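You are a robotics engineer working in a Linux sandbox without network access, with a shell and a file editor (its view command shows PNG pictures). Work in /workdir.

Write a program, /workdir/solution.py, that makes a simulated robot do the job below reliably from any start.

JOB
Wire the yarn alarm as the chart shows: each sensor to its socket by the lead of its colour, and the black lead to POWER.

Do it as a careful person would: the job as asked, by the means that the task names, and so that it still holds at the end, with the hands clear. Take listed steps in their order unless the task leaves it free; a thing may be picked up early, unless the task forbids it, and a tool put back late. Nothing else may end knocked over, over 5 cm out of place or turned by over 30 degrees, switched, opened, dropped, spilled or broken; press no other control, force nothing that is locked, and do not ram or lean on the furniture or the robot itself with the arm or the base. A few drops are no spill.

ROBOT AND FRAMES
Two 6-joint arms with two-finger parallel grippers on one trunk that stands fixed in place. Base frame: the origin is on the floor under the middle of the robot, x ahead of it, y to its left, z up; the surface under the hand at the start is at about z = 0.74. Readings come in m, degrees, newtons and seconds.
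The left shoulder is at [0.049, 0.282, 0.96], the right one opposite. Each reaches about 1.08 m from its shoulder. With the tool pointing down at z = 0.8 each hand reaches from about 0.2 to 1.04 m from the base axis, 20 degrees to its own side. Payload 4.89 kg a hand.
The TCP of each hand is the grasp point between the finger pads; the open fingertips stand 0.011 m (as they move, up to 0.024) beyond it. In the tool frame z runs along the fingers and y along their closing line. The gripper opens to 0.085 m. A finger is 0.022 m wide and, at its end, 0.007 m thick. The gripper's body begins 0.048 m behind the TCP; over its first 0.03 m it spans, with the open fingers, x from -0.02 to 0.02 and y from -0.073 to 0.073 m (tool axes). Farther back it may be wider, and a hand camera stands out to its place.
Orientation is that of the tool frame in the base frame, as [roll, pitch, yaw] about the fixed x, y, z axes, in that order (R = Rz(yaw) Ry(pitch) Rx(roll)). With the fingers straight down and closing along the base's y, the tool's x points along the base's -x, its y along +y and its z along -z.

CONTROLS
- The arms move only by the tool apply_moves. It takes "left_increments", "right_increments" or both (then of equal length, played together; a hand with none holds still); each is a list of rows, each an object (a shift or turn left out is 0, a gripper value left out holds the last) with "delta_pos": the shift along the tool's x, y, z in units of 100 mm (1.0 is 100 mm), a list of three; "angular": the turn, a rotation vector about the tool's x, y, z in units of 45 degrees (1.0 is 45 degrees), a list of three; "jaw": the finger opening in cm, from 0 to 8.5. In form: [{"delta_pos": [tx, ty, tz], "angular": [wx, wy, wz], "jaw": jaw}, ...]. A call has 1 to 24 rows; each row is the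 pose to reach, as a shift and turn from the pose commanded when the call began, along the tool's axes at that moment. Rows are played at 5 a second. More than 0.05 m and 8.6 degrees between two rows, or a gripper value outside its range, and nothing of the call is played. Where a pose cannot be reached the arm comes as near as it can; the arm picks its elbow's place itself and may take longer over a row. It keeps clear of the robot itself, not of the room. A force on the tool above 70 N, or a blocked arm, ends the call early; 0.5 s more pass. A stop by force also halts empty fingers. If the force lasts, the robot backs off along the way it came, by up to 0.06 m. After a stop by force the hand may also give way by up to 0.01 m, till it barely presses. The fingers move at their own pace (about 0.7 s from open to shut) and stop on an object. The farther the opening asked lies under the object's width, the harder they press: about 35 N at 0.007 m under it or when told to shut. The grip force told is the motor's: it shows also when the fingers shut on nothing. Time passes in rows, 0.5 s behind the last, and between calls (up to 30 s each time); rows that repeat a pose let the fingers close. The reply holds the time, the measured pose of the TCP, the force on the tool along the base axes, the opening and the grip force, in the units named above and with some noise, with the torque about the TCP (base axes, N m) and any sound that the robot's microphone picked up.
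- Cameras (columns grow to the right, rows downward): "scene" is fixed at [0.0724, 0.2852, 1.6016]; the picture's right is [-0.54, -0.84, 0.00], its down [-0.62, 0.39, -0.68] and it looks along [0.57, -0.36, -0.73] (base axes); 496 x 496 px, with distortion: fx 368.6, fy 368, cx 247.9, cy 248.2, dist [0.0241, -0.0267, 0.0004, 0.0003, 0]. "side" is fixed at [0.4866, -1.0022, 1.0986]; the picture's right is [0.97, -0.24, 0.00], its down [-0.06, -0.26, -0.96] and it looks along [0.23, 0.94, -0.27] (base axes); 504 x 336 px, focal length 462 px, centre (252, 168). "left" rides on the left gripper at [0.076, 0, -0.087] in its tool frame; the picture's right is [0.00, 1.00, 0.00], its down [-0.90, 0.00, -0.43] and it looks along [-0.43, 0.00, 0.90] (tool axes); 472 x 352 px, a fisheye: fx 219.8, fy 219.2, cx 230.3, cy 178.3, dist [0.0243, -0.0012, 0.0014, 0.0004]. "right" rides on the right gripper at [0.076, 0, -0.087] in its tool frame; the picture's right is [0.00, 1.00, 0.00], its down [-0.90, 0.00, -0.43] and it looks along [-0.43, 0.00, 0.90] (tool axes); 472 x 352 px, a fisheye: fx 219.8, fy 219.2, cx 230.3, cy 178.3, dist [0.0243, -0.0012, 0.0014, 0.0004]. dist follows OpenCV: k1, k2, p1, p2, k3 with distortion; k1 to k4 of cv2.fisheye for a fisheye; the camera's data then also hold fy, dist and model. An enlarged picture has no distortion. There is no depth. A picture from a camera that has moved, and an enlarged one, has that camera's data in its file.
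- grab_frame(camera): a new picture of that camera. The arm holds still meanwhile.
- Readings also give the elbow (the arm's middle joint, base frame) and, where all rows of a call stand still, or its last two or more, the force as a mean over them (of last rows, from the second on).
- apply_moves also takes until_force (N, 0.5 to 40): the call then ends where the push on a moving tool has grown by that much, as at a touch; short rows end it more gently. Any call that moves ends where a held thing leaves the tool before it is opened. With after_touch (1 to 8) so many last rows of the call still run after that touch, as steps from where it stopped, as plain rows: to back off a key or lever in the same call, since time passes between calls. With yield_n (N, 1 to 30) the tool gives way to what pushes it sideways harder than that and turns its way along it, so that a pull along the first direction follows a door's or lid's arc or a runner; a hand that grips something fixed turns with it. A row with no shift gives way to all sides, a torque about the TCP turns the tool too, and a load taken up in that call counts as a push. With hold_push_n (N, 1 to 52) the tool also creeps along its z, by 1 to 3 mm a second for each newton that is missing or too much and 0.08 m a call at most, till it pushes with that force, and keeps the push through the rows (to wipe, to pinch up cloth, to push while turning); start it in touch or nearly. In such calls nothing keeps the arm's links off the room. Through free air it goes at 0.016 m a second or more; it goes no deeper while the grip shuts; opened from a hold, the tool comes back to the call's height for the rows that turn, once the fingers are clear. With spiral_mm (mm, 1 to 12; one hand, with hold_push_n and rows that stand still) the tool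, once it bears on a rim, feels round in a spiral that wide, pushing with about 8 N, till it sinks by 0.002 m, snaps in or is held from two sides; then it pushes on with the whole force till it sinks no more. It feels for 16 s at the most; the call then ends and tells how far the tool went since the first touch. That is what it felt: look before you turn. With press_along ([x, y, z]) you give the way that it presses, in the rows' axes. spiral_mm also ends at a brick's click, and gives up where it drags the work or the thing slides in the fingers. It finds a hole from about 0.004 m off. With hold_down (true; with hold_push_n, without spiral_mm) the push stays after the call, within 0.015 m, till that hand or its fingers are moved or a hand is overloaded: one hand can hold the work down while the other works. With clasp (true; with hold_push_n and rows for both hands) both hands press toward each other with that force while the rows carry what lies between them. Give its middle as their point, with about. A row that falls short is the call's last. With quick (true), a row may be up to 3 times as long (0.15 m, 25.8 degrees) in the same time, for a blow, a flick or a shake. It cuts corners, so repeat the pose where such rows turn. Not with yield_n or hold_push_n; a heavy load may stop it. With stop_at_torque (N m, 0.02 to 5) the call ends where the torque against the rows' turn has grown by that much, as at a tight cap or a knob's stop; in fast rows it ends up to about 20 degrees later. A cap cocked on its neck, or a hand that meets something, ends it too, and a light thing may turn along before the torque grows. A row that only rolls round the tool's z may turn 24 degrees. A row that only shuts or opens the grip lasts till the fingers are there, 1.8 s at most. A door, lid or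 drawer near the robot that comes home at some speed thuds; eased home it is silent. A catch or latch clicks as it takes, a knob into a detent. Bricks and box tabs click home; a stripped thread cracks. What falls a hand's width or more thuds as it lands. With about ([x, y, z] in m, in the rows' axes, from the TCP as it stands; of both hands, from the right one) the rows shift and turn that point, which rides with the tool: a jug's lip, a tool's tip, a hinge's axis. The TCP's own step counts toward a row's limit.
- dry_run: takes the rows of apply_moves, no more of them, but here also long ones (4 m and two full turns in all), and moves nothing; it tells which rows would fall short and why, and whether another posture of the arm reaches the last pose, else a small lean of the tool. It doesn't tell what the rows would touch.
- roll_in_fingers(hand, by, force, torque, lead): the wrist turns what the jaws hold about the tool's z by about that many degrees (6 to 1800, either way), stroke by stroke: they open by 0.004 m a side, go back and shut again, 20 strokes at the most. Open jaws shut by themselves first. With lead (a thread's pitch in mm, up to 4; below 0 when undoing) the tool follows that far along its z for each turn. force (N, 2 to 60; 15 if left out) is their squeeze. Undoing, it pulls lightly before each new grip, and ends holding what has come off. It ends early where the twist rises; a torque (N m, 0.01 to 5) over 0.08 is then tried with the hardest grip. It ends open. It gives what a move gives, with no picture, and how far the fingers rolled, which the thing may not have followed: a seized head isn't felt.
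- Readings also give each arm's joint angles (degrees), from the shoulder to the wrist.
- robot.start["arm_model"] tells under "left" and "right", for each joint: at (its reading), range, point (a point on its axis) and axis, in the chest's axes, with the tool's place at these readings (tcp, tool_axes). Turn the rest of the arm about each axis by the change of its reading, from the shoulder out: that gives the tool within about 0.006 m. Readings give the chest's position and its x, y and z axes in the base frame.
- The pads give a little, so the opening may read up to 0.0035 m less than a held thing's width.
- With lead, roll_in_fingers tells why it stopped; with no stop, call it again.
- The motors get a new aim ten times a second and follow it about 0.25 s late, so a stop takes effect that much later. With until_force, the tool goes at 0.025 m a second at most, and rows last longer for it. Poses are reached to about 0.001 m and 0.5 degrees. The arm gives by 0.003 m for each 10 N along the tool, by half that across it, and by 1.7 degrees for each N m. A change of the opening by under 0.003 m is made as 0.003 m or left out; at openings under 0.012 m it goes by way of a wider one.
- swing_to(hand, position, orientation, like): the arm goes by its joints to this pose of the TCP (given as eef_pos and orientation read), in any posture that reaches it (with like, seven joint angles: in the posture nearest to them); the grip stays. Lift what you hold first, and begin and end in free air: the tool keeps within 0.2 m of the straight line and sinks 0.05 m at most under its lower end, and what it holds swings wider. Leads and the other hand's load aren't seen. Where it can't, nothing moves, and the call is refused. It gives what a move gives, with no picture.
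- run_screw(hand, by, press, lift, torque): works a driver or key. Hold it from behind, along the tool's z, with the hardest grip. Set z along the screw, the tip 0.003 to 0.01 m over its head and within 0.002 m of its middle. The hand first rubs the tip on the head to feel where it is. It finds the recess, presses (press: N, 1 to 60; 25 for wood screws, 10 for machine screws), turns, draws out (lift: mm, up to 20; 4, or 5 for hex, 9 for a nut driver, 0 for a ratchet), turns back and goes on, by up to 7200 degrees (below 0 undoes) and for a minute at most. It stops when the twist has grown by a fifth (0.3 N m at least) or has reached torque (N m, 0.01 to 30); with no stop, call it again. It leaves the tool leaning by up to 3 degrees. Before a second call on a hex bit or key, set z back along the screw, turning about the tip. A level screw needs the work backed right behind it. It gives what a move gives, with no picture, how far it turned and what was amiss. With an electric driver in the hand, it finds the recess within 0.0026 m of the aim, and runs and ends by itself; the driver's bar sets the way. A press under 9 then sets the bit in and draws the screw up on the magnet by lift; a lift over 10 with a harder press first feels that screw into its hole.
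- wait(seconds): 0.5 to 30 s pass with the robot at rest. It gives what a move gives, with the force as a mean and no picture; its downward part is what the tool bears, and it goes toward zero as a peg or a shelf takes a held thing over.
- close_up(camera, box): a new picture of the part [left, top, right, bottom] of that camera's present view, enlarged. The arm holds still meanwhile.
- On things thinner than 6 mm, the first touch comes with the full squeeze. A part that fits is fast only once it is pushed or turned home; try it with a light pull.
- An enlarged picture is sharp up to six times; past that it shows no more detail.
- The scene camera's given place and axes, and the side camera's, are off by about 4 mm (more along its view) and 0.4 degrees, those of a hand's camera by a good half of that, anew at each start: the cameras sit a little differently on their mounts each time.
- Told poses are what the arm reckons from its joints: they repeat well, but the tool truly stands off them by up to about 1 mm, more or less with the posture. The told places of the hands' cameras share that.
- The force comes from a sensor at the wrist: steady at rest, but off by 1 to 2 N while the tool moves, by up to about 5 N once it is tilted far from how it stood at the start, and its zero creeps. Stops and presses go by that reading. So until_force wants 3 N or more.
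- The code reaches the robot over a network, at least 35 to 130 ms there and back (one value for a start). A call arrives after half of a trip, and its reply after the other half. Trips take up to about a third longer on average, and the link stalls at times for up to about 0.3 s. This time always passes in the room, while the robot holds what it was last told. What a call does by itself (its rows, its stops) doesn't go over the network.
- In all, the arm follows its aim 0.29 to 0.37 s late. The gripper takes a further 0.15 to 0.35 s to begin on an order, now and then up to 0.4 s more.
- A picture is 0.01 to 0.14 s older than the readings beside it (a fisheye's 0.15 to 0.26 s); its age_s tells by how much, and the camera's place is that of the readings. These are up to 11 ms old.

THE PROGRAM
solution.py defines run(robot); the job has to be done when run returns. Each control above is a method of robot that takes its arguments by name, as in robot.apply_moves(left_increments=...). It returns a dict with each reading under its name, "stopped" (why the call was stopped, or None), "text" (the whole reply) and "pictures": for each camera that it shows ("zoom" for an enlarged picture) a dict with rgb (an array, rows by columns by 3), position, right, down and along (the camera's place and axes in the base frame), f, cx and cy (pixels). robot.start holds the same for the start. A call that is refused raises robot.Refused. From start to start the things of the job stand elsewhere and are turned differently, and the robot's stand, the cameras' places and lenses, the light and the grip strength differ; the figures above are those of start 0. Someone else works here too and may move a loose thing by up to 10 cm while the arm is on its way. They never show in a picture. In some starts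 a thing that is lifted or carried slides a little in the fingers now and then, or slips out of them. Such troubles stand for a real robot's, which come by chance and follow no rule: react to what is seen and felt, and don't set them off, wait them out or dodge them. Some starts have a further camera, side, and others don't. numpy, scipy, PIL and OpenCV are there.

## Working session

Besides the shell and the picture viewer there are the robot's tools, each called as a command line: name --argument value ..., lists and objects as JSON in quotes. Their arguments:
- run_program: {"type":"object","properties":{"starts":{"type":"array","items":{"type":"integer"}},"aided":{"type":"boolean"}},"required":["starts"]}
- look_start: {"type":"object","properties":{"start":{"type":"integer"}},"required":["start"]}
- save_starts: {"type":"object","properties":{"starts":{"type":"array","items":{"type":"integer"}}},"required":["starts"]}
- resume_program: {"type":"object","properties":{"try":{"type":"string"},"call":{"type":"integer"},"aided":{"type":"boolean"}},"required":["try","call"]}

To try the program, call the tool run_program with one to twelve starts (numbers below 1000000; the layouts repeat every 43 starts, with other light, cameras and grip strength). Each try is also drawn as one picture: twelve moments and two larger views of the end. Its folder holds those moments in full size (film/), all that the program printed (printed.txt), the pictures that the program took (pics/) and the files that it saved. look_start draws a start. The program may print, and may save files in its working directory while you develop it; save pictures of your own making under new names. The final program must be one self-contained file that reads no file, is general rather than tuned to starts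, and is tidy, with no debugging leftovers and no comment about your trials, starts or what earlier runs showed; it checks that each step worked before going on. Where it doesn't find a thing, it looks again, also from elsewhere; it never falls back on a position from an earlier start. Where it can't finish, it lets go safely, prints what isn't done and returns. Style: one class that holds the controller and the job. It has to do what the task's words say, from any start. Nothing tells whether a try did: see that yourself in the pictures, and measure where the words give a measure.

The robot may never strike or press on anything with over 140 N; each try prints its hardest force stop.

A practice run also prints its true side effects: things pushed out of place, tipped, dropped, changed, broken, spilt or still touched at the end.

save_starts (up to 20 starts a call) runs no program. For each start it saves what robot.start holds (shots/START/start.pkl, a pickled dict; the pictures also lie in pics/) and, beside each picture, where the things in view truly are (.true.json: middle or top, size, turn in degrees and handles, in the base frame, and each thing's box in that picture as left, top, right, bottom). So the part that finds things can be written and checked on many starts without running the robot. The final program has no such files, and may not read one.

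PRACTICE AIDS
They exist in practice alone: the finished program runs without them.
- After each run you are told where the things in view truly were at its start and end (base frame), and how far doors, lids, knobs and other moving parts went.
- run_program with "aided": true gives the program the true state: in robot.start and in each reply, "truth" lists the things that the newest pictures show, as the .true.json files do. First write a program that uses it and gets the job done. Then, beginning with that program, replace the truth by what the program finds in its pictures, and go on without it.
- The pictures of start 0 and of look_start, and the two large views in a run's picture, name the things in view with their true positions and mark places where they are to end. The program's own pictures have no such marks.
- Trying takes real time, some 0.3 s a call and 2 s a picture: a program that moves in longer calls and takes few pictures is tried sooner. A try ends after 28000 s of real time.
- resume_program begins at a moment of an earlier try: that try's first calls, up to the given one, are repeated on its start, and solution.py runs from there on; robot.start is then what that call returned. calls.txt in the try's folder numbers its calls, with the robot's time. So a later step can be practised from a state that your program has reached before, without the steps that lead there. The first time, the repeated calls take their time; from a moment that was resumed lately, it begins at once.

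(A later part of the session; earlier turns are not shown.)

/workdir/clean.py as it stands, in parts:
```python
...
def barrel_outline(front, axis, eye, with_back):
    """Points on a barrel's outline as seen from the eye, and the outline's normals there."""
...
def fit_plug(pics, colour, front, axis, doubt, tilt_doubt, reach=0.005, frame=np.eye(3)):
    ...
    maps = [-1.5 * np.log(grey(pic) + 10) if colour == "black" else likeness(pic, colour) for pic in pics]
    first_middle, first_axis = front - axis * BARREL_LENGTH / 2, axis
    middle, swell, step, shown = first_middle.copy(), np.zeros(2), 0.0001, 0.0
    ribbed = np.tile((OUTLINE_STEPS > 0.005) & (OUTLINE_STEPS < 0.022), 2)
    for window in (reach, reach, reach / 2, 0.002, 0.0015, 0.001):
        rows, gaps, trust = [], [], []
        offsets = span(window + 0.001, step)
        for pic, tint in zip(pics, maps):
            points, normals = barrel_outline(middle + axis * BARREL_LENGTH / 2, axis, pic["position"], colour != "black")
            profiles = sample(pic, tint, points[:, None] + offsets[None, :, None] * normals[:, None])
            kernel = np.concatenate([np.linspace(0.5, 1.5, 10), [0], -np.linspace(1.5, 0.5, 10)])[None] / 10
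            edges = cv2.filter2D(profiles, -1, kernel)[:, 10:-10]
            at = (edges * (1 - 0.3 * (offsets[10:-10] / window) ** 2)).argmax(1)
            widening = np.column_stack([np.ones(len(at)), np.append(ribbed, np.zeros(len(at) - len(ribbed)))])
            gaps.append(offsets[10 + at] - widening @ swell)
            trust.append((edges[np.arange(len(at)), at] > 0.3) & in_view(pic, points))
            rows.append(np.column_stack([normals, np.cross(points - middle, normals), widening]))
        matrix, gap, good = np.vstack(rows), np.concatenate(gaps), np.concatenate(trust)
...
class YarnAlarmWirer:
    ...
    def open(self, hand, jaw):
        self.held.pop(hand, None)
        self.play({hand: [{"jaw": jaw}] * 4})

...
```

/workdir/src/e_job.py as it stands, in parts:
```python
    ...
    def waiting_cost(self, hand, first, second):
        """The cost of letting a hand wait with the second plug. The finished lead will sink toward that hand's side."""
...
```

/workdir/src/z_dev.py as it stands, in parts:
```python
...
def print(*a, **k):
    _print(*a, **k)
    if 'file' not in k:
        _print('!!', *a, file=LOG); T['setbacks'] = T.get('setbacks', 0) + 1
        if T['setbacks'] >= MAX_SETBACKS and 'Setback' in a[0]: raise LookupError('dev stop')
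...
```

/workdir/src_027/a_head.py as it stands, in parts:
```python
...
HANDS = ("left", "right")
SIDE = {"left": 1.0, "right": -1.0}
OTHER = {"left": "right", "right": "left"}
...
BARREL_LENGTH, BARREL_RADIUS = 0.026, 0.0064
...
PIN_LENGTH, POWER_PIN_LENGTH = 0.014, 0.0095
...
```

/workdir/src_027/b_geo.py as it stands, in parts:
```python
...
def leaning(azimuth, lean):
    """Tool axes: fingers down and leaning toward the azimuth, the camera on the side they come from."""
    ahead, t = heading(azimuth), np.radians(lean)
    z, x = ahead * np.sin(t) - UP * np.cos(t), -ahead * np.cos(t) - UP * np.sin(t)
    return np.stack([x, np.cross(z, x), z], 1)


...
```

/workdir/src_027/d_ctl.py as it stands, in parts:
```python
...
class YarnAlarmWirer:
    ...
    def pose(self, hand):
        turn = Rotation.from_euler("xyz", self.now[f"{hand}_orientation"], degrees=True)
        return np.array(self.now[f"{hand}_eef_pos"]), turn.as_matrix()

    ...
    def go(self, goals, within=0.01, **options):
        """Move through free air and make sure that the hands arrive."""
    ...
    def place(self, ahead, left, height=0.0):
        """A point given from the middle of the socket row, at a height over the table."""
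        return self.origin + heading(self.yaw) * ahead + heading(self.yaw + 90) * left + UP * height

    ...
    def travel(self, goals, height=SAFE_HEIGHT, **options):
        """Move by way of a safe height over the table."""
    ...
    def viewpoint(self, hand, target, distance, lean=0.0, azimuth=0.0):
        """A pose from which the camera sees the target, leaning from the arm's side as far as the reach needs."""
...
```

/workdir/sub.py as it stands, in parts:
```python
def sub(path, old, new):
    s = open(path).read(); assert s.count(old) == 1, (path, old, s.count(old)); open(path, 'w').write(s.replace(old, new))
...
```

```bash
cd /workdir && sed -n 471,880p clean.py
```

```text
        lost = [hand for hand in self.held if self.now[f"{hand}_opening"] < 0.009]
        for hand in lost:
            del self.held[hand]
        if lost:
            raise RuntimeError(f"the plug has left the {lost[0]} hand")

    def move(self, goals, pace=0.045, jaw=None, rest=0, **options):
        """Take the hands smoothly to their poses; false if a force ended the move on the way."""
        starts = {hand: self.pose(hand) for hand in goals}
        count = 1.0
        for hand, goal in goals.items():
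            way = [self.between(hand, starts[hand], goal, share)[1] for share in np.linspace(0, 1, 11)]
            turn = 10 * max(Rotation.from_matrix(a.T @ b).magnitude() for a, b in zip(way, way[1:]))
            count = max(count, np.linalg.norm(goal[0] - starts[hand][0]) / pace, np.degrees(turn) / 7.5)
        calls = int(np.ceil(count / 15))
        count = int(np.ceil(1.25 * count / calls))
        eased = np.cumsum(np.minimum(np.minimum(np.arange(count), np.arange(count)[::-1]) + 0.5, count / 5))
        for call in range(calls):
            rows = {hand: [] for hand in goals}
            for hand, goal in goals.items():
                here, axes = self.pose(hand)
                for share in (call + eased / eased[-1]) / calls:
                    position, turned = self.between(hand, starts[hand], goal, share)
                    row = {"delta_pos": (axes.T @ (position - here) * 10).tolist(),
                           "angular": (Rotation.from_matrix(axes.T @ turned).as_rotvec(degrees=True) / 45).tolist()}
                    rows[hand].append(row if jaw is None or hand in self.held else {**row, "jaw": jaw})
                rows[hand] += rows[hand][-1:] * (rest if call == calls - 1 else 0)
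            self.play(rows, **options)
            if self.now["stopped"]:
                return False
        return True

    def go(self, goals, within=0.01, **options):
        """Move through free air and make sure that the hands arrive."""
        for _ in range(3):
            if not self.move(goals, **options):
                self.settle()
                raise RuntimeError("a hand was stopped on its way")
            miss = max(np.linalg.norm(self.pose(hand)[0] - goal[0]) for hand, goal in goals.items())
            if miss < within:
                return
        if miss > max(within, 0.003):
            raise RuntimeError("a hand does not reach its place")

    def shift(self, hand, by, **options):
        position, axes = self.pose(hand)
        return self.move({hand: (position + by, axes)}, **options)

    def settle(self, seconds=0.6):
        self.play({hand: [{}] * min(int(seconds * 5), 24) for hand in HANDS})

    def open(self, hand, jaw):
        self.held.pop(hand, None)
        self.play({hand: [{"jaw": jaw}] * 4})

    def shut(self, hand, front, axis):
        """Shut the fingers on the plug at this place and make sure that they hold just that."""
        self.play({hand: [{"jaw": 0.0}] * 5})
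        if not 0.0105 < self.now[f"{hand}_opening"] < 0.0145:
            self.open(hand, 3.0)
            raise RuntimeError("the fingers did not shut on a plug")
        position, axes = self.pose(hand)
        self.held[hand] = (axes.T @ (front - position) * [1, 0, 1], unit(axes.T @ axis * [1, 0, 1]))
        self.spoilt.discard(hand)

    # ------------------------------------------------------------------------------- clearance

    def place(self, ahead, left, height=0.0):
        """A point given from the middle of the socket row, at a height over the table."""
        return self.origin + heading(self.yaw) * ahead + heading(self.yaw + 90) * left + UP * height

    def distance(self, points, but=None):
        """How far points are from the box, the sensors, the adaptor, the seated plugs and the chart."""
        axes = np.stack([heading(self.yaw), heading(self.yaw + 90), UP], 1)
        blocks = [((-0.004, 0, 0), (0.038, 0.139, BOX_HEIGHT)), ((0, 0, 0), (0.012, 0.16, 0.005)),
                  ((0.115, 0, 0), (0.032, 0.158, SENSOR_HEIGHT)), ((0.107, 0, 0), (0.02, 0.19, 0.006)),
                  ((0.267, -0.3, 0), (0.04, 0.024, 0.032))]
        blocks += [((self.holes[key] - self.origin) @ axes, (0.007, 0.007, 0.04)) for key in self.seated - {but}]
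        local = (points - self.origin) @ axes
        gaps = [np.abs(local - middle) - half for middle, half in blocks]
        if self.chart:
            right, up = chart_axes(self.chart[1])
            local = (points - self.chart[0]) @ np.stack([right, up, np.cross(up, right)], 1)
            gaps.append(np.abs(local - [0, CHART_HEIGHT / 2, 0.03]) - [CHART_WIDTH / 2, CHART_HEIGHT / 2, 0.04])
        return np.min([np.linalg.norm(np.maximum(gap, 0), axis=-1) for gap in gaps], 0)

    def clearance(self, hand, position, axes, jaw, but=None):
        """The least gap between the hand at a pose and the things on the table."""
        half = jaw / 200
        balls = [(0, 0, -0.1, 0.042), (0, 0, -0.14, 0.042), (0, 0, -0.19, 0.048)]
        for side in (-1, 1):
            balls += [(x, side * 0.01, z, r) for x, z, r in
                      ((0.078, -0.102, 0.022), (-0.053, -0.096, 0.016), (-0.053, -0.112, 0.016))]
            balls += [(x, side * (half + y), z, r) for x in (-0.007, 0.007)
                      for y, z, r in ((0.004, 0.02, 0.004), (0.007, 0.0, 0.007))]
            balls += [(0, side * (half + 0.018), -0.03, 0.018), (0, side * (half + 0.022), -0.065, 0.02)]
        balls = np.array(balls)
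        middles = np.vstack([position + balls[:, :3] @ axes.T, self.wrist(hand, position, axes[:, 2])[0]])
        return (self.distance(middles, but) - np.append(balls[:, 3], [0.07] * 3)).min()

    def travel(self, goals, height=SAFE_HEIGHT, **options):
        """Move by way of a safe height over the table."""
        def raised(position, axes):
            return np.append(position[:2], max(position[2], self.table + height)), axes

        for way in ({hand: raised(*self.pose(hand)) for hand in goals}, {h: raised(*g) for h, g in goals.items()}):
            ends = [(way[hand][0], self.pose(hand)[0], goals[hand][0]) for hand in goals]
            if all(max(np.linalg.norm(e[0] - e[k]) for e in ends) > 0.01 for k in (1, 2)):
                self.go(way, within=0.04, pace=options.get("pace", 0.045))
        self.go(goals, **options)

    # --------------------------------------------------------------------------------- cameras

    def camera_in_tool(self, hand):
        pic, (position, axes) = self.now["pictures"][hand], self.pose(hand)
        return {**pic, "position": axes.T @ (pic["position"] - position),
                **{key: axes.T @ pic[key] for key in ("right", "down", "along")}}

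    def look(self, hand, points=None):
        """A corrected picture from a hand's camera, enlarged round the points if some are given."""
        if points is None:
            pic = self.robot.grab_frame(camera=hand)["pictures"][hand]
        else:
            (position, axes), camera = self.pose(hand), self.cameras[hand]
            pixels, size = project(camera, (np.array(points) - position) @ axes), camera["rgb"].shape[1::-1]
            half = np.clip(np.ptp(pixels, axis=0).max() / 2 + 8, 40, min(size) / 2 - 2)
            middle = np.clip((pixels.min(0) + pixels.max(0)) / 2, half + 1, np.array(size) - half - 1)
            box = [int(v) for v in (*(middle - half), *(middle + half))]
            pic = self.robot.close_up(camera=hand, box=box)["pictures"]["zoom"]
        pic = {**pic, **{key: np.array(pic[key], float) for key in ("position", "right", "down", "along")}}
        if hand not in self.gains:
            self.gains[hand] = white_balance(pic, self.table)
        return remounted({**pic, "rgb": pic["rgb"] * self.gains[hand]}, self.mounts[hand])

    def look_at_plug(self, hand, front, axis):
        return self.look(hand, [front + axis * 0.02, front - axis * 0.045])

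    def past_fingers(self, hand, points):
        """Which points the hand's open fingers leave in sight."""
        position, axes = self.pose(hand)
        x, _, z = np.moveaxis((points - position) @ axes - self.cameras[hand]["position"], -1, 0)
        return x > -0.6 * z

    def viewpoint(self, hand, target, distance, lean=0.0, azimuth=0.0):
        """A pose from which the camera sees the target, leaning from the arm's side as far as the reach needs."""
        outward = azimuth_of(target - self.arms[hand]["base"])
        for extra in range(0, 41, 5):
            axes = Rotation.from_rotvec(heading(outward - 90) * np.radians(extra)).as_matrix() @ leaning(azimuth, lean)
            position = target - axes @ (unit(SIGHT) * distance + self.cameras[hand]["position"])
            if self.reaches(hand, position, axes):
                break
        return position, axes

    def home(self, hand):
        """The pose from which a hand overlooks its own side of the table."""
        return self.viewpoint(hand, self.place(0.07, SIDE[hand] * 0.32), 0.35)

    # ---------------------------------------------------------------------------------- survey

    def survey(self):
        """Find the holes, true up the cameras on them, and read from the chart which lead goes where."""
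        self.mounts = {hand: np.zeros(6) for hand in HANDS}
        self.go({hand: (np.array([0.5, SIDE[hand] * 0.45, self.table + 0.3]), leaning(0, 0)) for hand in HANDS}, jaw=8.5)
        sensor_colours = self.find_rig()
        holes, numerals = self.measure_holes()
        sockets = self.read_chart(numerals)
        self.holes = {(colour, "sensor"): hole for colour, hole in zip(sensor_colours, holes[6:])}
        self.holes.update({(colour, "socket"): holes[number] for colour, number in sockets.items()})

    def find_rig(self):
        """Find the sensors and the chart roughly; gives the sensors' colours from the left."""
        for x, y, height in ((0.6, -0.02, 0.29), (0.52, -0.15, 0.36), (0.66, 0.1, 0.34)):
            self.go({"right": (np.array([x, y, self.table + height]), leaning(0, 40))}, within=0.03, rest=3)
            labels = find_labels(self.look("right"), self.table + SENSOR_HEIGHT)
            if labels:
                middle, self.yaw, colours = labels
                self.origin = middle + heading(self.yaw) * (LABEL_TO_HOLE - ROW_GAP) - UP * SENSOR_HEIGHT
                pic = self.look("right", [self.place(0.3, side * 0.28, 0.15) for side in (-1, 1)])
                self.chart = find_chart(pic, self.place(0.27, 0), self.yaw, 0.2, 36)
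                if self.chart:
                    return colours
        raise RuntimeError("the sensors or the chart were not found")

    def measure_holes(self):
        """Look at the holes from several sides with both hands; gives the holes and the box's numerals."""
        rows, sightings, nearest = None, [], None
        for hand in ("right", "left"):
            for distance, lean, azimuth in ((0.33, 0, 0), (0.22, 0, 0), (0.25, 0, 45), (0.25, 0, -45), (0.22, 25, -20)):
                view = self.viewpoint(hand, self.place(0.05, 0, 0.045), distance, lean, azimuth * SIDE[hand])
                self.go({hand: view}, within=0.03, rest=4)
                if hand not in self.gains:
                    self.look(hand)
                pic = self.look(hand, [self.place(x, y, 0.045) for x in (-0.04, 0.125) for y in (-0.15, 0.15)])
                if rows is None or None in rows:
                    rows = [find_hole_row(pic, self.place(0, 0, BOX_HEIGHT), self.yaw, SOCKET_PITCH, 6),
                            find_hole_row(pic, self.place(ROW_GAP, 0, SENSOR_HEIGHT), self.yaw, SENSOR_PITCH, 5)]
                    if None in rows:
                        continue
                guesses = np.vstack([row_of(*rows[0], SOCKET_PITCH, 6), row_of(*rows[1], SENSOR_PITCH, 5)])
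                found = {k: find_hole(pic, guess, 0.009) for k, guess in enumerate(guesses)}
                found = {k: hole for k, hole in found.items() if hole is not None}
                if len(found) >= 4:
                    sightings.append((hand, pic, list(found), project(pic, list(found.values()))))
            self.go({hand: self.home(hand)})
        if any(sum(s[0] == hand for s in sightings) < 2 for hand in HANDS):
            raise RuntimeError("the holes were not found")
        holes, self.mounts = calibrate(sightings, rows)
        self.origin = holes[:6].mean(0) - UP * BOX_HEIGHT
        self.table, self.yaw = self.origin[2], azimuth_of(holes[0] - holes[5]) - 90
        ahead, right = heading(self.yaw), heading(self.yaw - 90)
        numerals = [[glyph(remounted(pic, self.mounts[hand]), hole - ahead * 0.025, right, ahead, 0.018)
                     for hand, pic, _, _ in sightings] for hole in holes[:6]]
        return holes, [[shape for shape in shapes if shape is not None] for shapes in numerals]

    def read_chart(self, numerals):
        """Each colour's socket, counted from the left. The socket without a numeral is POWER."""
        for hand, distance, lean in (("right", 0.36, 45), ("left", 0.36, 45), ("right", 0.44, 35), ("left", 0.3, 50)):
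            foot, yaw, _ = self.chart
            right, up = chart_axes(yaw)
            view = self.viewpoint(hand, foot + right * 0.05 + up * 0.135, distance, lean, yaw)
            self.go({hand: view}, within=0.05, rest=3)
            pic = self.look(hand, [foot + right * u + up * w for u in (-0.09, 0.17) for w in (0.02, 0.25)])
            self.go({hand: self.home(hand)})
            self.chart = find_chart(pic, foot, yaw, 0.06, 9) or self.chart
            foot, yaw, colours = self.chart
            right, up = chart_axes(yaw)
            printed = {colour: glyph(pic, foot + up * height + right * CHART_NUMERALS, right, up, 0.018)
                       for colour, height in zip(colours, CHART_ROWS) if colour != "black"}
            match = np.array([[max([0.0] + [a @ b for b in shapes if a is not None]) for shapes in numerals]
                              for a in printed.values()])
            lines, sockets = linear_sum_assignment(-match)
            if match[lines, sockets].min() > 0.88:
                return {**dict(zip(printed, sockets)), "black": (set(range(6)) - set(sockets)).pop()}
        raise RuntimeError("the chart could not be read")


    # ------------------------------------------------------------------------------ picking up

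    def lookouts(self):
        """Poses from which to search, with the levels to search there: first the table, then the top of the box."""
        yield {hand: self.home(hand) for hand in HANDS}, [0.0]
        for ahead, aside in ((0.2, 0.36), (-0.03, 0.3), (0.08, 0.5)):
            yield {hand: self.viewpoint(hand, self.place(ahead, SIDE[hand] * aside), 0.38) for hand in HANDS}, [0.0]
        for hand in HANDS:
            view = self.viewpoint(hand, self.place(0.07, SIDE[hand] * 0.06), 0.35)
            yield {OTHER[hand]: self.home(OTHER[hand]), hand: view}, [0.0, BOX_HEIGHT]

    def lying_plugs(self, hand, colour, level):
        """The loose plugs of a colour that a hand sees on a level: front, axis and whether each is hemmed in."""
        pic = self.overviews[hand] = self.look(hand)
        middle = np.append(pic["position"][:2], self.table + level + BARREL_RADIUS) + heading(0) * 0.06
        plane = grid(middle, heading(0), heading(90), span(0.26, 0.0015), span(0.26, 0.0015))
        ahead, aside = (np.abs((plane - self.origin) @ heading(self.yaw + turn)) for turn in (0, 90))
        borne = (ahead < 0.04) & (aside < 0.14) if level else aside < 0.58
        allowed, plugs = borne & self.past_fingers(hand, plane) & (self.distance(plane) > 0.002), []
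        for _, front, axis in find_plugs(pic, colour, plane, allowed):
            near = self.look_at_plug(hand, front, axis)
            front, axis, shown = fit_plug([near], colour, front, axis, [0.005, 0.005, 0.001], [0.03, 0.03, 0.2])
            if shown > 0.75:
                beside = grid(front, -axis, np.cross(UP, axis), np.arange(0.013, 0.026, 0.001), span(0.021, 0.001))
                others = [likeness(near, c) for c in LEADS if c != "black" or colour != "black"]
                cables = cv2.erode(sample(near, np.max(others, 0), beside), np.ones((2, 2)))
                plugs.append((front, axis, level > 0 or np.delete(cables, range(12, 32), 1).sum() > 6))
            if len(plugs) == (1 if colour == "black" else 2):
                break
        return plugs

    def grasp(self, front, axis, lean, way, roll, crowded=False):
        """The pose that takes a lying plug with one corner of the pads just over the table or over a cable.

        The fingers lean toward the pin if way is 1, and toward the cable if it is -1.
        """
        axes = Rotation.from_rotvec(axis * np.radians(roll)).as_matrix() @ leaning(azimuth_of(-way * axis), -lean)
        corner = front - axis * (BARREL_LENGTH / 2 + way * (0.005 if lean else PAD_HALF_WIDTH))
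        return corner - UP * (0.0025 if crowded or roll else 0.0053) - axes @ [-PAD_HALF_WIDTH, 0, PAD_END], axes

    def room(self, hand, position, axes):
        """The least gap round a hand that comes down to a pose on the table; below 0 if it can't get there."""
        if not all(self.reaches(hand, position + UP * up, axes) for up in (0, 0.1)):
            return -1.0
        return min(self.clearance(hand, position + UP * up, axes, jaw)
                   for up, jaw in ((0, 2.4), (0.02, 2.4), (0.05, 4), (0.1, 7), (0.16, 7)))

    def choose_grasp(self, plugs):
        """The best hand, plug and grasp. Only a flat grasp is fit for plugging in; others need a second grip."""
        choices = []
        for (front, axis, crowded), hand, (manner, cost) in product(plugs, HANDS, GRASPS.items()):
            position, axes = self.grasp(front, axis, *manner, crowded)
            gap = self.room(hand, position, axes)
            aside = SIDE[hand] * (self.wrist(hand, position, axes[:, 2])[0][0] - self.origin)[1]
            cost += 2 * crowded + 1.5 * (gap < 0.006) + 20 * max(-aside, 0) - min(gap, 0.03) * 20
            failed = [how for place, how in self.failed_grasps if np.linalg.norm(front - place) < 0.015]
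            cost += 2 * failed.count(manner) + 6 * failed.count("shunned")
            if gap > 0.002 and aside > -0.1 and len(failed) < 3:
                choices.append((cost, len(choices), hand, front, axis, (*manner, crowded)))
        return min(choices)[2:] if choices else None

    def pick_up(self, colour):
        """Find a loose plug of this colour and lift it a little."""
        for views, levels in self.lookouts():
            self.travel(views, within=0.03, jaw=8.5, rest=3)
            choice = self.choose_grasp([plug for hand, level in product(views, levels)
                                        for plug in self.lying_plugs(hand, colour, level)])
            if choice:
                break
        else:
            raise RuntimeError(f"no {colour} plug was found within reach")
        hand, front, axis, manner = choice
        self.failed_grasps.append((front, manner[:3]))
        self.travel({OTHER[hand]: self.home(OTHER[hand])}, within=0.03)
        position, axes = self.grasp(front, axis, *manner)
        views = [(position + UP * 0.08 + axes[:, 1] * aside, axes) for aside in (0.035, -0.035)]
        views = [view for view in views if self.reaches(hand, *view) and self.clearance(hand, *view, 7) > 0.01] or views
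        self.travel({hand: max(views, key=lambda view: self.clearance(hand, *view, 7))}, height=0.2, jaw=7.0, rest=4)
        pics = [self.look_at_plug(hand, front, axis)]
        self.go({hand: (position + UP * 0.05, axes)}, jaw=4.0, rest=4)
        pics.append(self.look_at_plug(hand, front, axis))
        front, axis, shown = fit_plug(pics, colour, front, axis, [0.004, 0.004, 0.001], [0.03, 0.03, 0.1])
        if shown < 0.6:
            raise RuntimeError(f"the {colour} plug is no longer where it was seen")
        self.come_down(hand, *self.grasp(front, axis, *manner), axis * [1, 1, 0])
        self.shut(hand, front, axis)
        self.shift(hand, UP * 0.04, pace=0.01, rest=3)
        self.check_grip(hand, colour)
        self.failed_grasps.pop()

    def come_down(self, hand, position, axes, along):
        """Lower the open fingers round a lying plug.

        If a finger lands on something, come down before or behind the plug and slide along it, to shove that aside.
        """
        for slide in (0, 0.03, -0.03):
            start = position + along * slide
            if not slide or self.room(hand, start, axes) > 0.002:
                self.go({hand: (start + UP * 0.02, axes)}, jaw=2.4, rest=4)
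                if not self.move({hand: (start, axes)}, pace=0.003, until_force=4):
                    self.shift(hand, UP * 0.002)
                if self.pose(hand)[0][2] < position[2] + 0.006:
                    if not slide or self.shift(hand, along * -slide, pace=0.003, until_force=8):
                        return
                self.shift(hand, UP * 0.015)
        raise RuntimeError("the fingers do not get down round the plug")

    def check_grip(self, hand, colour):
        """Measure how the plug now sits in the fingers; a plug that is not made out spoils the grip."""
        (position, axes), (front, axis) = self.pose(hand), self.held[hand]
        front, axis = position + axes @ front, axes @ axis
        frame = np.stack([np.cross(axes[:, 1], axis), axes[:, 1], axis], 1)
        pic, fits = self.look_at_plug(hand, front, axis), []
        for slide in (0, -0.004, 0.004, -0.008, 0.008):
            fits.append(fit_plug([pic], colour, front + axis * slide, axis, [0.0004, 0.001, 0.002],
                                 [0.008, 0.015, 0.008], reach=0.003, frame=frame))
            if fits[0][2] > 0.8:
                break
        front, axis, shown = max(fits, key=lambda fit: fit[2] + 0.1 * (fit is fits[0]))
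        if shown > (0.25 if colour == "black" else 0.55):
            self.held[hand] = (axes.T @ (front - position), axes.T @ axis)
        else:
            self.spoilt.add(hand)

    def grips_well(self, hand):
        """Whether the grip will do for pushing the plug home."""
        front, axis = self.held[hand]
        x, _, z = (front - np.outer(np.arange(0, BARREL_LENGTH, 0.0005), axis)).T
        bite = 0.0005 * np.sum((np.abs(x) < PAD_HALF_WIDTH) & (z < PAD_END))
        free = (front - [PAD_HALF_WIDTH, 0, PAD_END]) @ axis
        lean = np.degrees(np.arctan2(axis[0], axis[2]))
        return hand not in self.spoilt and bite > 0.007 and free > 0.001 and 20 < lean < 55

    def confirm_grip(self, hand, colour):
        """Make sure that a plug is still held fit for pushing it home."""
        self.check_grip(hand, colour)
        if not self.grips_well(hand):
            raise RuntimeError(f"the {colour} plug has shifted in the fingers")

    def put_down(self, hand, shun, repeats):
        """Lay the held plug on a free spot, fit for a flat grasp; a shunned plug gives way to its lead's other one.

        The cable may turn the plug once it is let go, so each repeat lays it at another angle.
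        """
        (held_front, held_axis), pic, choices = self.held[hand], self.overviews[hand], []
        busy = np.max([likeness(pic, colour) for colour in LEADS], 0)
        way, turns = np.sign(held_axis[0]), (90, 60, 30)
        lean, wish = min(way * np.degrees(np.arcsin(held_axis[2])), 90 - PLUG_LEAN), turns[repeats % 3]
        for ahead, aside, turn in product((0.04, 0.08, 0.12, 0.0), (0.2, 0.23, 0.26, 0.29), turns):
            front = self.place(ahead, SIDE[hand] * aside, BARREL_RADIUS)
            axis, turned = heading(self.yaw - SIDE[hand] * np.array([turn, turn + 30]))
            axes = leaning(azimuth_of(-way * axis), -lean)
            pose = (front + UP * 0.003 - axes @ held_front, axes)
            tight = [self.room(hand, *needed) < 0.004
                     for needed in (pose, self.grasp(front, axis, *FLAT_GRASP), self.grasp(front, turned, *FLAT_GRASP))]
            spot = grid(front - axis * 0.02, axis, np.cross(UP, axis), span(0.04, 0.002), span(0.024, 0.002))
            cost = 20 * sample(pic, busy, spot).mean() + np.dot(tight, [20, 10, 0.3]) + abs(turn - wish) / 300 + aside
            choices.append((cost, len(choices), pose))
        position, axes = min(choices)[2]
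        self.travel({hand: (position + UP * 0.03, axes)}, height=0.1, pace=0.02)
        self.move({hand: (position, axes)}, pace=0.004, until_force=4)
        self.open(hand, 2.4)
        self.shift(hand, UP * 0.05, pace=0.015)
        if shun:
            self.failed_grasps.append((position + axes @ held_front, "shunned"))

    # --------------------------------------------------------------------------- the other end

    def upright_grasp(self, front, azimuth, lean=HANGING_LEAN, axis=-UP):
        """The pose that takes a plug which points more or less down, fit for pushing it home."""
        away = np.degrees(np.arctan2(axis @ heading(azimuth), -axis[2]))
        axes = turn_between(-UP, axis) @ leaning(azimuth, min(lean - 0.65 * min(away, 0), 58 - away))
        return front - axis * 0.009 - axes @ [0.005, 0, PAD_END], axes
```

```bash
cd /workdir && sed -n 881,1290p clean.py
```

```text
    def hanging_poses(self, holder):
        """Where the free plug is to hang: over the table, in reach and off the finished leads; and the holder's pose."""
        side, (front, axis) = SIDE[holder], self.held[holder]
        axes = leaning(side * 90, PLUG_LEAN - 90)
        rise = UP * HANG_LENGTH + axes @ axis * [0.075, 0.075, 0] - axes @ front
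        for aside, ahead in product(np.arange(0.26, 0, -0.02), (0.04, 0.0, -0.04)):
            place = self.place(ahead, side * aside, HANG_HEIGHT)
            beyond = self.upright_grasp(place + heading(side * 45) * 0.04, side * 45)
            if self.reaches(OTHER[holder], *beyond) and self.reaches(holder, place + rise, axes):
                break
        return place, (place + rise, axes)

    def hang(self, holder, calm):
        """Raise one plug till the other hangs free; to calm that one, touch it down on the table once more."""
        place, top = self.hanging_poses(holder)
        if self.pose(holder)[0][2] < self.table + 0.12:
            self.shift(holder, UP * 0.1, pace=0.02)
        above = np.append(self.pose(holder)[0][:2], top[0][2])
        above = next((p for p in np.linspace(above, top[0], 8) if self.reaches(holder, p, top[1])), top[0])
        self.go({holder: (above, top[1])}, pace=0.025)
        self.go({holder: top}, pace=0.015)
        if calm:
            self.shift(holder, -UP * (HANG_HEIGHT + 0.01), pace=0.02, rest=6)
            self.shift(holder, UP * 0.06, pace=0.004)
            self.go({holder: top}, pace=0.015)
        return place

    def hanging_plug(self, hand, colour, place, azimuth):
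        """Look from two sides for the plug that hangs near a place; gives its front, its axis and how well it is shown."""
        position, axes = self.upright_grasp(place, azimuth)
        ahead, left, pics, rays = heading(azimuth), heading(azimuth + 90), [], []
        for aside in (-0.03, 0.03):
            view = (position - ahead * 0.11 + left * aside + UP * 0.04, axes)
            self.travel({hand: view}, height=SAFE_HEIGHT * (not pics), jaw=8.5, rest=5)
            plane = grid(place, -UP, left, span(0.13, 0.001), span(0.1, 0.001))
            pics.append(self.look(hand, [place + UP * 0.11, place - UP * 0.09]))
            found = find_plugs(pics[-1], colour, plane, angles=range(-40, 41, 10))
            if not found:
                raise RuntimeError(f"the other {colour} plug does not hang free")
            rays.append(unit(found[0][1] - pics[-1]["position"]))
        across = [np.eye(3) - np.outer(ray, ray) for ray in rays]
        front = np.linalg.solve(sum(across), sum(m @ pic["position"] for m, pic in zip(across, pics)))
        return fit_plug(pics, colour, front, found[0][2], 0.01, 0.2)

    def take_other_end(self, holder, colour, calm):
        """Let the lead hang from the holder and take its free plug with the other hand."""
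        hand, azimuth, place = OTHER[holder], SIDE[holder] * 45, self.hang(holder, calm)
        front, axis, shown = self.hanging_plug(hand, colour, place, azimuth)
        if 0.03 < np.linalg.norm((place - front)[:2]) < 0.12:
            self.shift(holder, (place - front) * [1, 1, 0], pace=0.002, rest=5)
            front, axis, shown = self.hanging_plug(hand, colour, place, azimuth)
        if shown < 0.6 or axis[2] > -0.8:
            raise RuntimeError(f"the other {colour} plug does not hang straight")
        position, axes = self.upright_grasp(front, azimuth)
        ahead, left, pics = heading(azimuth), heading(azimuth + 90), []
        for aside in (0.02, -0.02):
            self.go({hand: (position + left * aside - ahead * 0.025, axes)}, pace=0.015, jaw=8.5, rest=4)
            pics.append(self.look_at_plug(hand, front, axis))
        front, axis, shown = fit_plug(pics, colour, front, axis, 0.004, 0.1)
        if shown < 0.6:
            raise RuntimeError(f"the hanging {colour} plug does not keep still")
        position, axes = self.upright_grasp(front, azimuth, axis=axis)
        self.go({hand: (position - ahead * 0.02, axes)}, jaw=4.0)
        self.go({hand: (position, axes)}, pace=0.008, rest=3)
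        self.shut(hand, front, axis)
        self.check_grip(hand, colour)

    # ----------------------------------------------------------------------------- plugging in

    def over(self, hand, point, azimuth):
        """The pose that holds the hand's plug upright with the front of its barrel at a point."""
        if hand not in self.held:
            return self.upright_grasp(point, azimuth, PLUG_LEAN)
        (front, axis), axes = self.held[hand], leaning(azimuth, PLUG_LEAN)
        if self.grips_well(hand):
            axes = turn_between(axes @ axis, -UP) @ axes
        return point - axes @ front, axes

    def abreast(self):
        """Bring the two hands, which hold one lead, side by side over the box."""
        low = min(HANDS, key=lambda hand: self.pose(hand)[0][2])
        self.shift(low, UP * max(self.table + SAFE_HEIGHT - 0.02 - self.pose(low)[0][2], 0), pace=0.03)
        aside = np.clip(np.mean([self.pose(hand)[0][1] for hand in HANDS]) - self.origin[1], -0.1, 0.1)
        self.go({hand: self.over(hand, self.place(0.02, aside + SIDE[hand] * 0.1, SAFE_HEIGHT - 0.02), -SIDE[hand] * 25)
                 for hand in HANDS}, pace=0.03)

    def approach(self, hand, key):
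        """The cost of working at a hole with a hand, and the azimuth from which that is best done.

        The hand keeps off the lines over which finished leads may stand as arches.
        """
        hole, choices = self.holes[key], []
        arches = [(self.holes[c, "sensor"], self.holes[c, "socket"]) for c in COLOURS if not self.missing(c)]
        for azimuth in -SIDE[hand] * np.arange(-20, 61, 10):
            if all(self.reaches(hand, *self.over(hand, hole + UP * up, azimuth)) for up in (0, 0.1)):
                gap = self.clearance(hand, *self.over(hand, hole + UP * 0.003, azimuth), 2.0, but=key)
                free = min([0.075] + [off_segment(hole - heading(azimuth) * 0.07, *arch) for arch in arches])
                if gap > 0:
                    choices.append((abs(azimuth + SIDE[hand] * 10) / 100 - 50 * min(gap, 0.012) - 20 * free, azimuth))
        return min(choices, default=(np.inf, 0.0))

    def beside(self, hand, hole, height):
        """Where a hand keeps its end of the lead while the other hand is at a height over a hole."""
        point = hole + heading(self.yaw + 90) * SIDE[hand] * 0.18 - heading(self.yaw) * 0.06
        point[2] = max(hole[2] + height, self.table + 0.16)
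        return self.over(hand, point, -SIDE[hand] * 35)

    def waiting_cost(self, hand, first, second):
        """The cost of letting a hand wait with the second plug. The finished lead will sink toward that hand's side."""
        waiting = self.beside(hand, self.holes[first], 0)[0]
        covered = [key for key, hole in self.holes.items() if key[1] == "sensor" and key not in self.seated
                   and 0.03 < SIDE[hand] * (hole - self.holes[first])[1] < 0.17]
        under = [key for key in self.seated if abs((waiting - self.holes[key])[1]) < 0.05]
        carry = abs((waiting - self.holes[second])[1])
        return self.approach(hand, second)[0] + 3 * carry + 0.3 * len(under) + 0.5 * len(covered)

    def plug_in_next(self, colour, keys):
        """Push one held plug into its hole, the sensor's first, while a second hand keeps the other end clear."""
        key, choices = keys[0], []
        for hand in self.held:
            cost, azimuth = self.approach(hand, key)
            choices.append((cost + (self.waiting_cost(OTHER[hand], *keys) if len(self.held) == 2 else 0), hand, azimuth))
        cost, hand, azimuth = min(choices)
        if cost == np.inf:
            self.spoilt.update(self.held)
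            raise RuntimeError(f"the {key[1]} for the {colour} plug is out of reach")
        hole, other = self.holes[key], OTHER[hand]
        for height in (self.set_out(hand, key, azimuth), 0.03):
            goals = {hand: self.over(hand, hole + UP * height, azimuth)}
            if other in self.held:
                goals[other] = self.beside(other, hole, height)
            self.go(goals, pace=0.025, rest=3)
        self.confirm_grip(hand, colour)
        self.clear_hole(hand, key, azimuth)
        self.feel_into(hand, key, azimuth)
        self.push_home(hand, key, azimuth)

    def set_out(self, hand, key, azimuth):
        """Lift a plug that has a way to go, as far as its cable allows; gives the height to arrive at over its hole."""
        hole, (position, axes) = self.holes[key], self.pose(hand)
        if key[0] == "black":
            self.shift(hand, UP * max(self.table + 0.12 - position[2], 0), pace=0.02)
            return 0.07
        if len(self.held) == 2:
            self.abreast()
        else:
            goal = self.over(hand, hole, azimuth)[0]
            self.go({hand: (np.append((2 * position + goal)[:2] / 3, self.table + TETHERED_HEIGHT), axes)}, pace=0.025)
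        heights = (0.2, 0.15) if len(self.held) == 2 else (0.15,)
        return next((up for up in heights if self.reaches(hand, *self.over(hand, hole + UP * up, azimuth))), 0.1)

    def tip(self, hand, key):
        """Where the tip of the held plug's pin is, seen from the mouth of a hole."""
        (position, axes), (front, axis) = self.pose(hand), self.held[hand]
        return position + axes @ (front + axis * (POWER_PIN_LENGTH if key[0] == "black" else PIN_LENGTH)) - self.holes[key]

    def cable_by(self, hand, key, azimuth):
        """The azimuth from a hole to a cable that would be caught under the plug's barrel, or None.

        A cable may hover, so all the space over the hole is searched, and two views have to agree.
        """
        hover, level = self.pose(hand), grid(0, heading(0), heading(90), span(0.01, 0.001), span(0.01, 0.001))
        offsets = level.reshape(-1, 3) + UP * np.linspace(0.002, 0.024, 12)[:, None, None]
        points, radii = self.holes[key] + offsets, np.linalg.norm(offsets[..., :2], axis=-1)
        seen = np.array([(radii < 0.01) & ((colour != key[0]) | (offsets[..., 2] < 0.013)) for colour in COLOURS])
        for second in (False, True):
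            if second:
                view = hover[0] + UP * 0.06 + heading(azimuth + SIDE[hand] * 45) * 0.028
                self.go({hand: (view, hover[1])}, pace=0.015, rest=4)
            pic = self.look(hand, points.reshape(-1, 3))
            if second:
                self.go({hand: hover}, pace=0.015, rest=4)
            seen &= [sample(pic, likeness(pic, colour), points) > 0.5 for colour in COLOURS]
            counts = (seen & (radii < 0.007)).sum((1, 2))
            if counts.max() < 8:
                return None
        cable = offsets[seen[counts.argmax()], :2]
        across = np.linalg.svd(cable - cable.mean(0), full_matrices=False)[2][1]
        return azimuth_of(across if across @ cable.mean(0) > 0 else -across)

    def clear_hole(self, hand, key, azimuth):
        """Sweep cables off a hole with the pin of the held plug, each time in a fresh direction."""
        hover, tried = self.pose(hand), self.sweeps.setdefault(key, [])
        for _ in range(4):
            toward = self.cable_by(hand, key, azimuth)
            if toward is None and key not in self.blocked:
                return
            self.blocked.discard(key)
            ways = heading((azimuth + 180 if toward is None else toward) + np.array([0, 180, 45, -45, 135, -135]))
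            way = ways[np.argmin([k / 10 + sum(max(way @ old, 0) ** 2 for old in tried) for k, way in enumerate(ways)])]
            tried.append(way)
            low, length = hover[0] - self.tip(hand, key) + UP * 0.0016, 0.045
            while length > 0.012 and self.clearance(hand, low + way * length, hover[1], 1.3) < 0.001:
                length -= 0.002
            for position in (hover[0] - way * 0.013, low - way * 0.013, low + way * length):
                if not self.move({hand: (position, hover[1])}, pace=0.005, until_force=4):
                    break
            self.shift(hand, UP * 0.025, pace=0.008)
            self.go({hand: hover}, pace=0.01, rest=4)
            self.confirm_grip(hand, key[0])

    def peck(self, hand, key, aim, floor):
        """Lower the pin at a place by a hole till it bears lightly; true if it sinks under the floor instead."""
        self.shift(hand, aim + UP * 0.003 - self.tip(hand, key), rest=3)
        idle = self.force(hand)
        for step in (0.0045, 0.002, 0.002, 0.002):
            self.shift(hand, -UP * step, pace=0.002, rest=3)
            if self.tip(hand, key)[2] < floor:
                self.give_way(hand, idle)
                return True
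            if (self.force(hand) - idle)[2] > 4.5:
                break
        return False

    def feel_into(self, hand, key, azimuth):
        """Touch the surface beside the hole, then peck where the hole is most likely to be till the pin sinks in."""
        along, across = np.meshgrid(span(0.008, 0.00025), span(0.004, 0.00025), indexing="ij")
        places = along[..., None] * heading(azimuth) + across[..., None] * heading(azimuth + 90)
        odds = (1 + (along / 0.003) ** 2 + (across / 0.0012) ** 2) ** -2.5
        self.go({hand: self.over(hand, self.holes[key] + UP * 0.02, azimuth)}, rest=3)
        if not self.peck(hand, key, heading(azimuth + 90) * 0.005, -0.0035):
            surface = min(self.tip(hand, key)[2], 0.001)
            for _ in range(16):
                self.shift(hand, UP * 0.005)
                aim = places[np.unravel_index(cv2.GaussianBlur(odds, (0, 0), 2.0).argmax(), odds.shape)]
                if self.peck(hand, key, aim, surface - (0.0017 if key[0] == "black" else 0.0023)):
                    return
                tip = self.tip(hand, key)
                off = np.linalg.norm((places - tip)[..., :2], axis=-1)
                caught, dipping = np.exp(-(off / CAPTURE) ** 4), np.exp(-(off / RIM) ** 4)
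                odds *= (dipping + 0.05) * (1 - 0.7 * caught) if tip[2] < surface - 0.00045 else 1 - 0.95 * dipping
        self.spoilt.add(hand)
        self.shift(hand, UP * 0.03)
        raise RuntimeError(f"the {key[0]} plug does not find its {key[1]}")

    def give_way(self, hand, idle):
        """Shift sideways till the hole no longer bears on the pin."""
        for _ in range(3):
            load = (self.force(hand) - idle) * [1, 1, 0]
            if np.linalg.norm(load) < 1.5:
                break
            self.shift(hand, load * 0.00018, rest=3)

    def push(self, hand, depth, force):
        """Push straight down and ease off again; true if a plug was heard to snap in."""
        aim = self.pose(hand)[0][2] - depth
        self.sounds.discard("snap")
        if self.shift(hand, -UP * depth, pace=depth / 14, rest=2, until_force=force):
            self.shift(hand, UP * (self.pose(hand)[0][2] - aim), rest=2)
        return "snap" in self.sounds

    def push_home(self, hand, key, azimuth):
        """Push the plug in by its barrel, or else by its shoulder; one that still stands proud is drawn out again."""
        position, axes = self.pose(hand)
        snapped = self.push(hand, (position + axes @ self.held[hand][0] - self.holes[key])[2] + 0.014, 28)
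        self.open(hand, 2.4)
        snapped = snapped or self.press_shoulder(hand, key, azimuth)
        self.shift(hand, axes[:, 2] * -0.06, pace=0.015, rest=4)
        height = self.standing_height(hand, key)
        if snapped if height is None else height < HOME:
            self.seated.add(key)
            return self.travel({hand: self.home(hand)}, within=0.03, jaw=8.5)
        if height is not None:
            self.blocked.add(key)
            self.draw_out(hand, key, azimuth, height)
        raise RuntimeError(f"the {key[0]} plug does not go home in its {key[1]}")

    def press_shoulder(self, hand, key, azimuth):
        """Shut the fingers on the plug's boot and press on the back of its barrel."""
        axes = leaning(azimuth, PLUG_LEAN)
        corner = self.holes[key] + UP * (BARREL_LENGTH + 0.012)
        self.go({hand: (corner - axes @ [PAD_HALF_WIDTH - 0.001, 0, PAD_END], axes)}, pace=0.01, rest=3)
        self.play({hand: [{"jaw": 0.0}] * 5})
        snapped = self.push(hand, 0.032, 40)
        self.open(hand, 2.4)
        return snapped

    def standing_height(self, hand, key):
        """How high the barrel of a plug stands over its hole, or None if no plug is seen there."""
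        hole = self.holes[key]
        pic = self.look_at_plug(hand, hole, -UP)
        fits = [fit_plug([pic], key[0], hole + UP * up, -UP, [0.0006, 0.0006, 0.004], 0.02) for up in (0.002, 0.009)]
        front, _, shown = max(fits, key=lambda fit: fit[2] + 0.1 * (fit is fits[0]))
        return (front - hole)[2] if shown > 0.5 else None

    def come_to(self, key):
        """Bring the handier of the two empty hands close to a hole; gives that hand and its azimuth."""
        _, azimuth, hand = min((*self.approach(hand, key), hand) for hand in HANDS)
        self.travel({OTHER[hand]: self.home(OTHER[hand])}, within=0.03, jaw=8.5)
        position, axes = self.over(hand, self.holes[key], azimuth)
        self.go({hand: self.pose(hand)}, jaw=2.4)
        self.travel({hand: (position - axes[:, 2] * 0.06, axes)}, pace=0.03, rest=4)
        return hand, azimuth

    def draw_out(self, hand, key, azimuth, height):
        """Take a plug that stands in its hole by the barrel and draw it out."""
        position, axes = self.over(hand, self.holes[key], azimuth)
        self.move({hand: (position + UP * (height + 0.002), axes)}, pace=0.005, until_force=6)
        self.shut(hand, self.holes[key] + UP * height, -UP)
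        self.seated.discard(key)
        self.shift(hand, UP * 0.04, pace=0.004, rest=3)
        self.check_grip(hand, key[0])

    def unplug(self, key):
        """Take a plug out of its hole again, so as to get hold of its lead."""
        hand, azimuth = self.come_to(key)
        height = self.standing_height(hand, key)
        self.proud.discard(key)
        if height is None:
            self.seated.discard(key)
            raise RuntimeError(f"no {key[0]} plug is in its {key[1]}")
        self.draw_out(hand, key, azimuth, height)

    # --------------------------------------------------------------------------------- the job

    def missing(self, colour):
        """The holes that still lack their plug of this colour, the sensor first."""
        return [key for key in self.holes if key[0] == colour and key not in self.seated]

    def stand_back(self):
        """Take the empty hands out of the way."""
        for hand in HANDS:
            if hand not in self.held:
                if self.now[f"{hand}_opening"] < 0.02:
                    self.open(hand, 2.4)
                self.travel({hand: self.home(hand)}, within=0.03, jaw=8.5)

    def attempt(self, step, *arguments):
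        """Do a step; if it fails, say why and give false."""
        try:
            step(*arguments)
        except (RuntimeError, self.robot.Refused) as setback:
            print(f"Setback: {setback}.")
            return False
        return True

    def let_go(self, hand):
        """Release a plug whose lead hangs on the other hand or in a hole."""
        self.open(hand, 4.0)
        self.stand_back()

    def wire(self, colour):
        """Seat the plugs of one lead, step by step from whatever state it is in; ends with empty hands."""
        self.failed_grasps, setbacks, misses, laid = [], 0, 0, 0
        for _ in range(50):
            keys, hands = self.missing(colour), sorted(self.held, key=self.grips_well)
            anchored = len(keys) == 1 and colour != "black"
            if not hands and (not keys or setbacks >= SETBACKS):
                return
            if not hands and (anchored or self.proud.intersection(keys)):
                step = self.unplug, next(key for key in (*self.proud, *self.seated) if key[0] == colour)
            elif not hands:
                step = self.pick_up, colour
            elif self.grips_well(hands[0]) and setbacks < SETBACKS and (misses < 3 or len(hands) == 2):
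                if len(hands) < len(keys):
                    step, misses = (self.take_other_end, hands[0], colour, misses + setbacks > 0), misses + 1
                else:
                    step, misses = (self.plug_in_next, colour, keys), 0
            elif len(hands) == 2 or anchored:
                step = self.let_go, hands[0]
            else:
                step, misses = (self.put_down, hands[0], misses >= 3, laid), 0
                setbacks, laid = setbacks + (laid > 2), laid + 1
            if not self.attempt(*step):
                setbacks += 1
                self.attempt(self.stand_back)
        for hand in list(self.held):
            self.attempt(self.let_go, hand)

    def inspect(self):
        """Look whether every plug still sits home, from several sides and then from close by."""
        doubtful = set(self.seated)
        self.sounds.discard("pop")
        for hand, azimuth in (("right", 0), ("left", -25), ("right", 25)):
            if doubtful:
                self.travel({hand: self.viewpoint(hand, self.place(0.05, 0, 0.06), 0.33, 50, azimuth)}, within=0.03, rest=4)
                heights = {key: self.standing_height(hand, key) for key in sorted(doubtful)}
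                doubtful = {key for key, height in heights.items() if height is None or height > HOME}
                self.stand_back()
        for key in sorted(doubtful):
            height = self.standing_height(self.come_to(key)[0], key)
            if height is None or height > HOME:
                self.seated.remove(key)
                self.proud.update([] if height is None else [key])
        self.stand_back()

    def run(self):
        if not any(self.attempt(self.survey) for _ in range(3)):
            print("Not done: no lead is plugged in.")
            return
        failures, checked = dict.fromkeys(LEADS, 0), True
        for _ in range(18):
            colours = [colour for colour, count in failures.items() if self.missing(colour) and count < 3]
            if not colours:
                break
            colour = min(colours, key=failures.get)
            self.wire(colour)
            failures[colour] += bool(self.missing(colour))
            if "pop" in self.sounds or len(colours) == 1:
                checked = any(self.attempt(self.inspect) for _ in range(3))
        self.attempt(self.stand_back)
        undone = [f"{colour} plug in its {end}" for colour in LEADS for _, end in self.missing(colour)]
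        undone += [] if checked else ["a last look at the plugs"]
        print(f"Not done: {', '.join(undone)}." if undone else "All leads are plugged in.")


def run(robot):
    YarnAlarmWirer(robot).run()
```

```bash
cd /workdir && python3 - <<'E'
import ast,re
s=open('clean.py').read()
t=ast.parse(s)
names=[]
for n in t.body:
    if isinstance(n,ast.Assign):
        for tg in n.targets:
            for x in ast.walk(tg):
                if isinstance(x,ast.Name): names.append(x.id)
    elif isinstance(n,ast.FunctionDef): names.append(n.name)
    elif isinstance(n,ast.ClassDef):
        names+= [m.name for m in n.body if isinstance(m,ast.FunctionDef)]
    elif isinstance(n,(ast.Import,ast.ImportFrom)):
        names+=[a.asname or a.name for a in n.names]
for n in names:
    c=len(re.findall(r'\b'+n+r'\b',s))
    if c<2: print('unused',n)
for a in sorted(set(re.findall(r'self\.(\w+)',s))):
    if len(re.findall(r'\b'+a+r'\b',s))<2: print('attr',a)
for i,l in enumerate(s.split('\n'),1):
    if len(l)>120: print(i,len(l))
E
python3 -m pyflakes clean.py 2>&1 | head; grep -n "print(" clean.py
```

```text
unused __init__
354 121
633 121
882 121
909 123
1002 121
1035 123
1256 124
python3.13: No module named pyflakes
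1213:            print(f"Setback: {setback}.")
1269:            print("Not done: no lead is plugged in.")
1284:        print(f"Not done: {', '.join(undone)}." if undone else "All leads are plugged in.")
```

```bash
cd /workdir && cat sub.py && python3 - <<'E'
from sub import *
import glob
def rep(old,new):
    hit=[p for p in (A,B,C,D,E) if old in open(p).read()]
    assert len(hit)==1,(old,hit)
    sub(hit[0],old,new)
rep('''            points, normals = barrel_outline(middle + axis * BARREL_LENGTH / 2, axis, pic["position"], colour != "black")
''','''            front = middle + axis * BARREL_LENGTH / 2
            points, normals = barrel_outline(front, axis, pic["position"], colour != "black")
''')
rep('''        self.go({hand: (np.array([0.5, SIDE[hand] * 0.45, self.table + 0.3]), leaning(0, 0)) for hand in HANDS}, jaw=8.5)
''','''        aside = {hand: (np.array([0.5, SIDE[hand] * 0.45, self.table + 0.3]), leaning(0, 0)) for hand in HANDS}
        self.go(aside, jaw=8.5)
''')
rep('''"""Where the free plug is to hang: over the table, in reach and off the finished leads; and the holder's pose."""''','''"""A place for the free plug to hang, in reach and off the finished leads, and the holder's pose for it."""''')
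rep('''"""Look from two sides for the plug that hangs near a place; gives its front, its axis and how well it is shown."""''','''"""Look from two sides for the plug that hangs near a place; gives its front, axis and share in sight."""''')
rep('''            choices.append((cost + (self.waiting_cost(OTHER[hand], *keys) if len(self.held) == 2 else 0), hand, azimuth))
''','''            waiting = self.waiting_cost(OTHER[hand], *keys) if len(self.held) == 2 else 0
            choices.append((cost + waiting, hand, azimuth))
''')
rep('''        return position + axes @ (front + axis * (POWER_PIN_LENGTH if key[0] == "black" else PIN_LENGTH)) - self.holes[key]
''','''        length = POWER_PIN_LENGTH if key[0] == "black" else PIN_LENGTH
        return position + axes @ (front + axis * length) - self.holes[key]
''')
rep('''                self.travel({hand: self.viewpoint(hand, self.place(0.05, 0, 0.06), 0.33, 50, azimuth)}, within=0.03, rest=4)
''','''                view = self.viewpoint(hand, self.place(0.05, 0, 0.06), 0.33, 50, azimuth)
                self.travel({hand: view}, within=0.03, rest=4)
''')
E
tail -c 200 src/d_ctl.py | cat -A | tail -4; head -3 src/e_job.py | cat -A; head -3 src/b_geo.py | cat -A; tail -3 src/a_head.py | cat -A
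```

```text
def sub(path, old, new):
    s = open(path).read(); assert s.count(old) == 1, (path, old, s.count(old)); open(path, 'w').write(s.replace(old, new))
def swap(path, first, after, new):
    s = open(path).read(); a = s.index(first); b = s.index(after, a + 1); open(path, 'w').write(s[:a] + new + s[b:])
A, B, C, D, E, Z = ('src/' + n + '.py' for n in 'a_head b_geo c_vis d_ctl e_job z_dev'.split())
if match[lines, sockets].min() > 0.88:$
                return {**dict(zip(printed, sockets)), "black": (set(range(6)) - set(sockets)).pop()}$
        raise RuntimeError("the chart could not be read")$
$
$
    # ------------------------------------------------------------------------------ picking up$
$
$
# ---------------------------------------------------------------------------------------- geometry$
$
FLAT_GRASP = (90 - PLUG_LEAN, 1, 0)$
GRASPS = {FLAT_GRASP: 0.0, (49, 1, 0): 0.5, (25, 1, 0): 3.0, (0, 1, 0): 3.2, (0, -1, 0): 3.4, (25, -1, 0): 3.4,$
          (45, -1, 0): 3.6, **dict.fromkeys(product((0, 20), (1, -1), (10, -10)), 5.0)}$
```

```bash
cd /workdir && sed -i '1d' src/e_job.py && sed -i '1i\\' src/b_geo.py && ./build.sh clean && grep -n -B3 -A3 "\- picking up\|\- geometry" solution.py && awk 'length>120' solution.py | wc -l && cp -r src src_030 && cp solution.py cand_030.py
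```

```text
1293 solution.py
51-          (45, -1, 0): 3.6, **dict.fromkeys(product((0, 20), (1, -1), (10, -10)), 5.0)}
52-
53-
54:# ---------------------------------------------------------------------------------------- geometry
55-
56-def unit(v):
57-    v = np.asarray(v, float)
--
706-                return {**dict(zip(printed, sockets)), "black": (set(range(6)) - set(sockets)).pop()}
707-        raise RuntimeError("the chart could not be read")
708-
709:    # ------------------------------------------------------------------------------ picking up
710-
711-    def lookouts(self):
712-        """Poses from which to search, with the levels to search there: first the table, then the top of the box."""
0
grep: warning: stray \ before -
```

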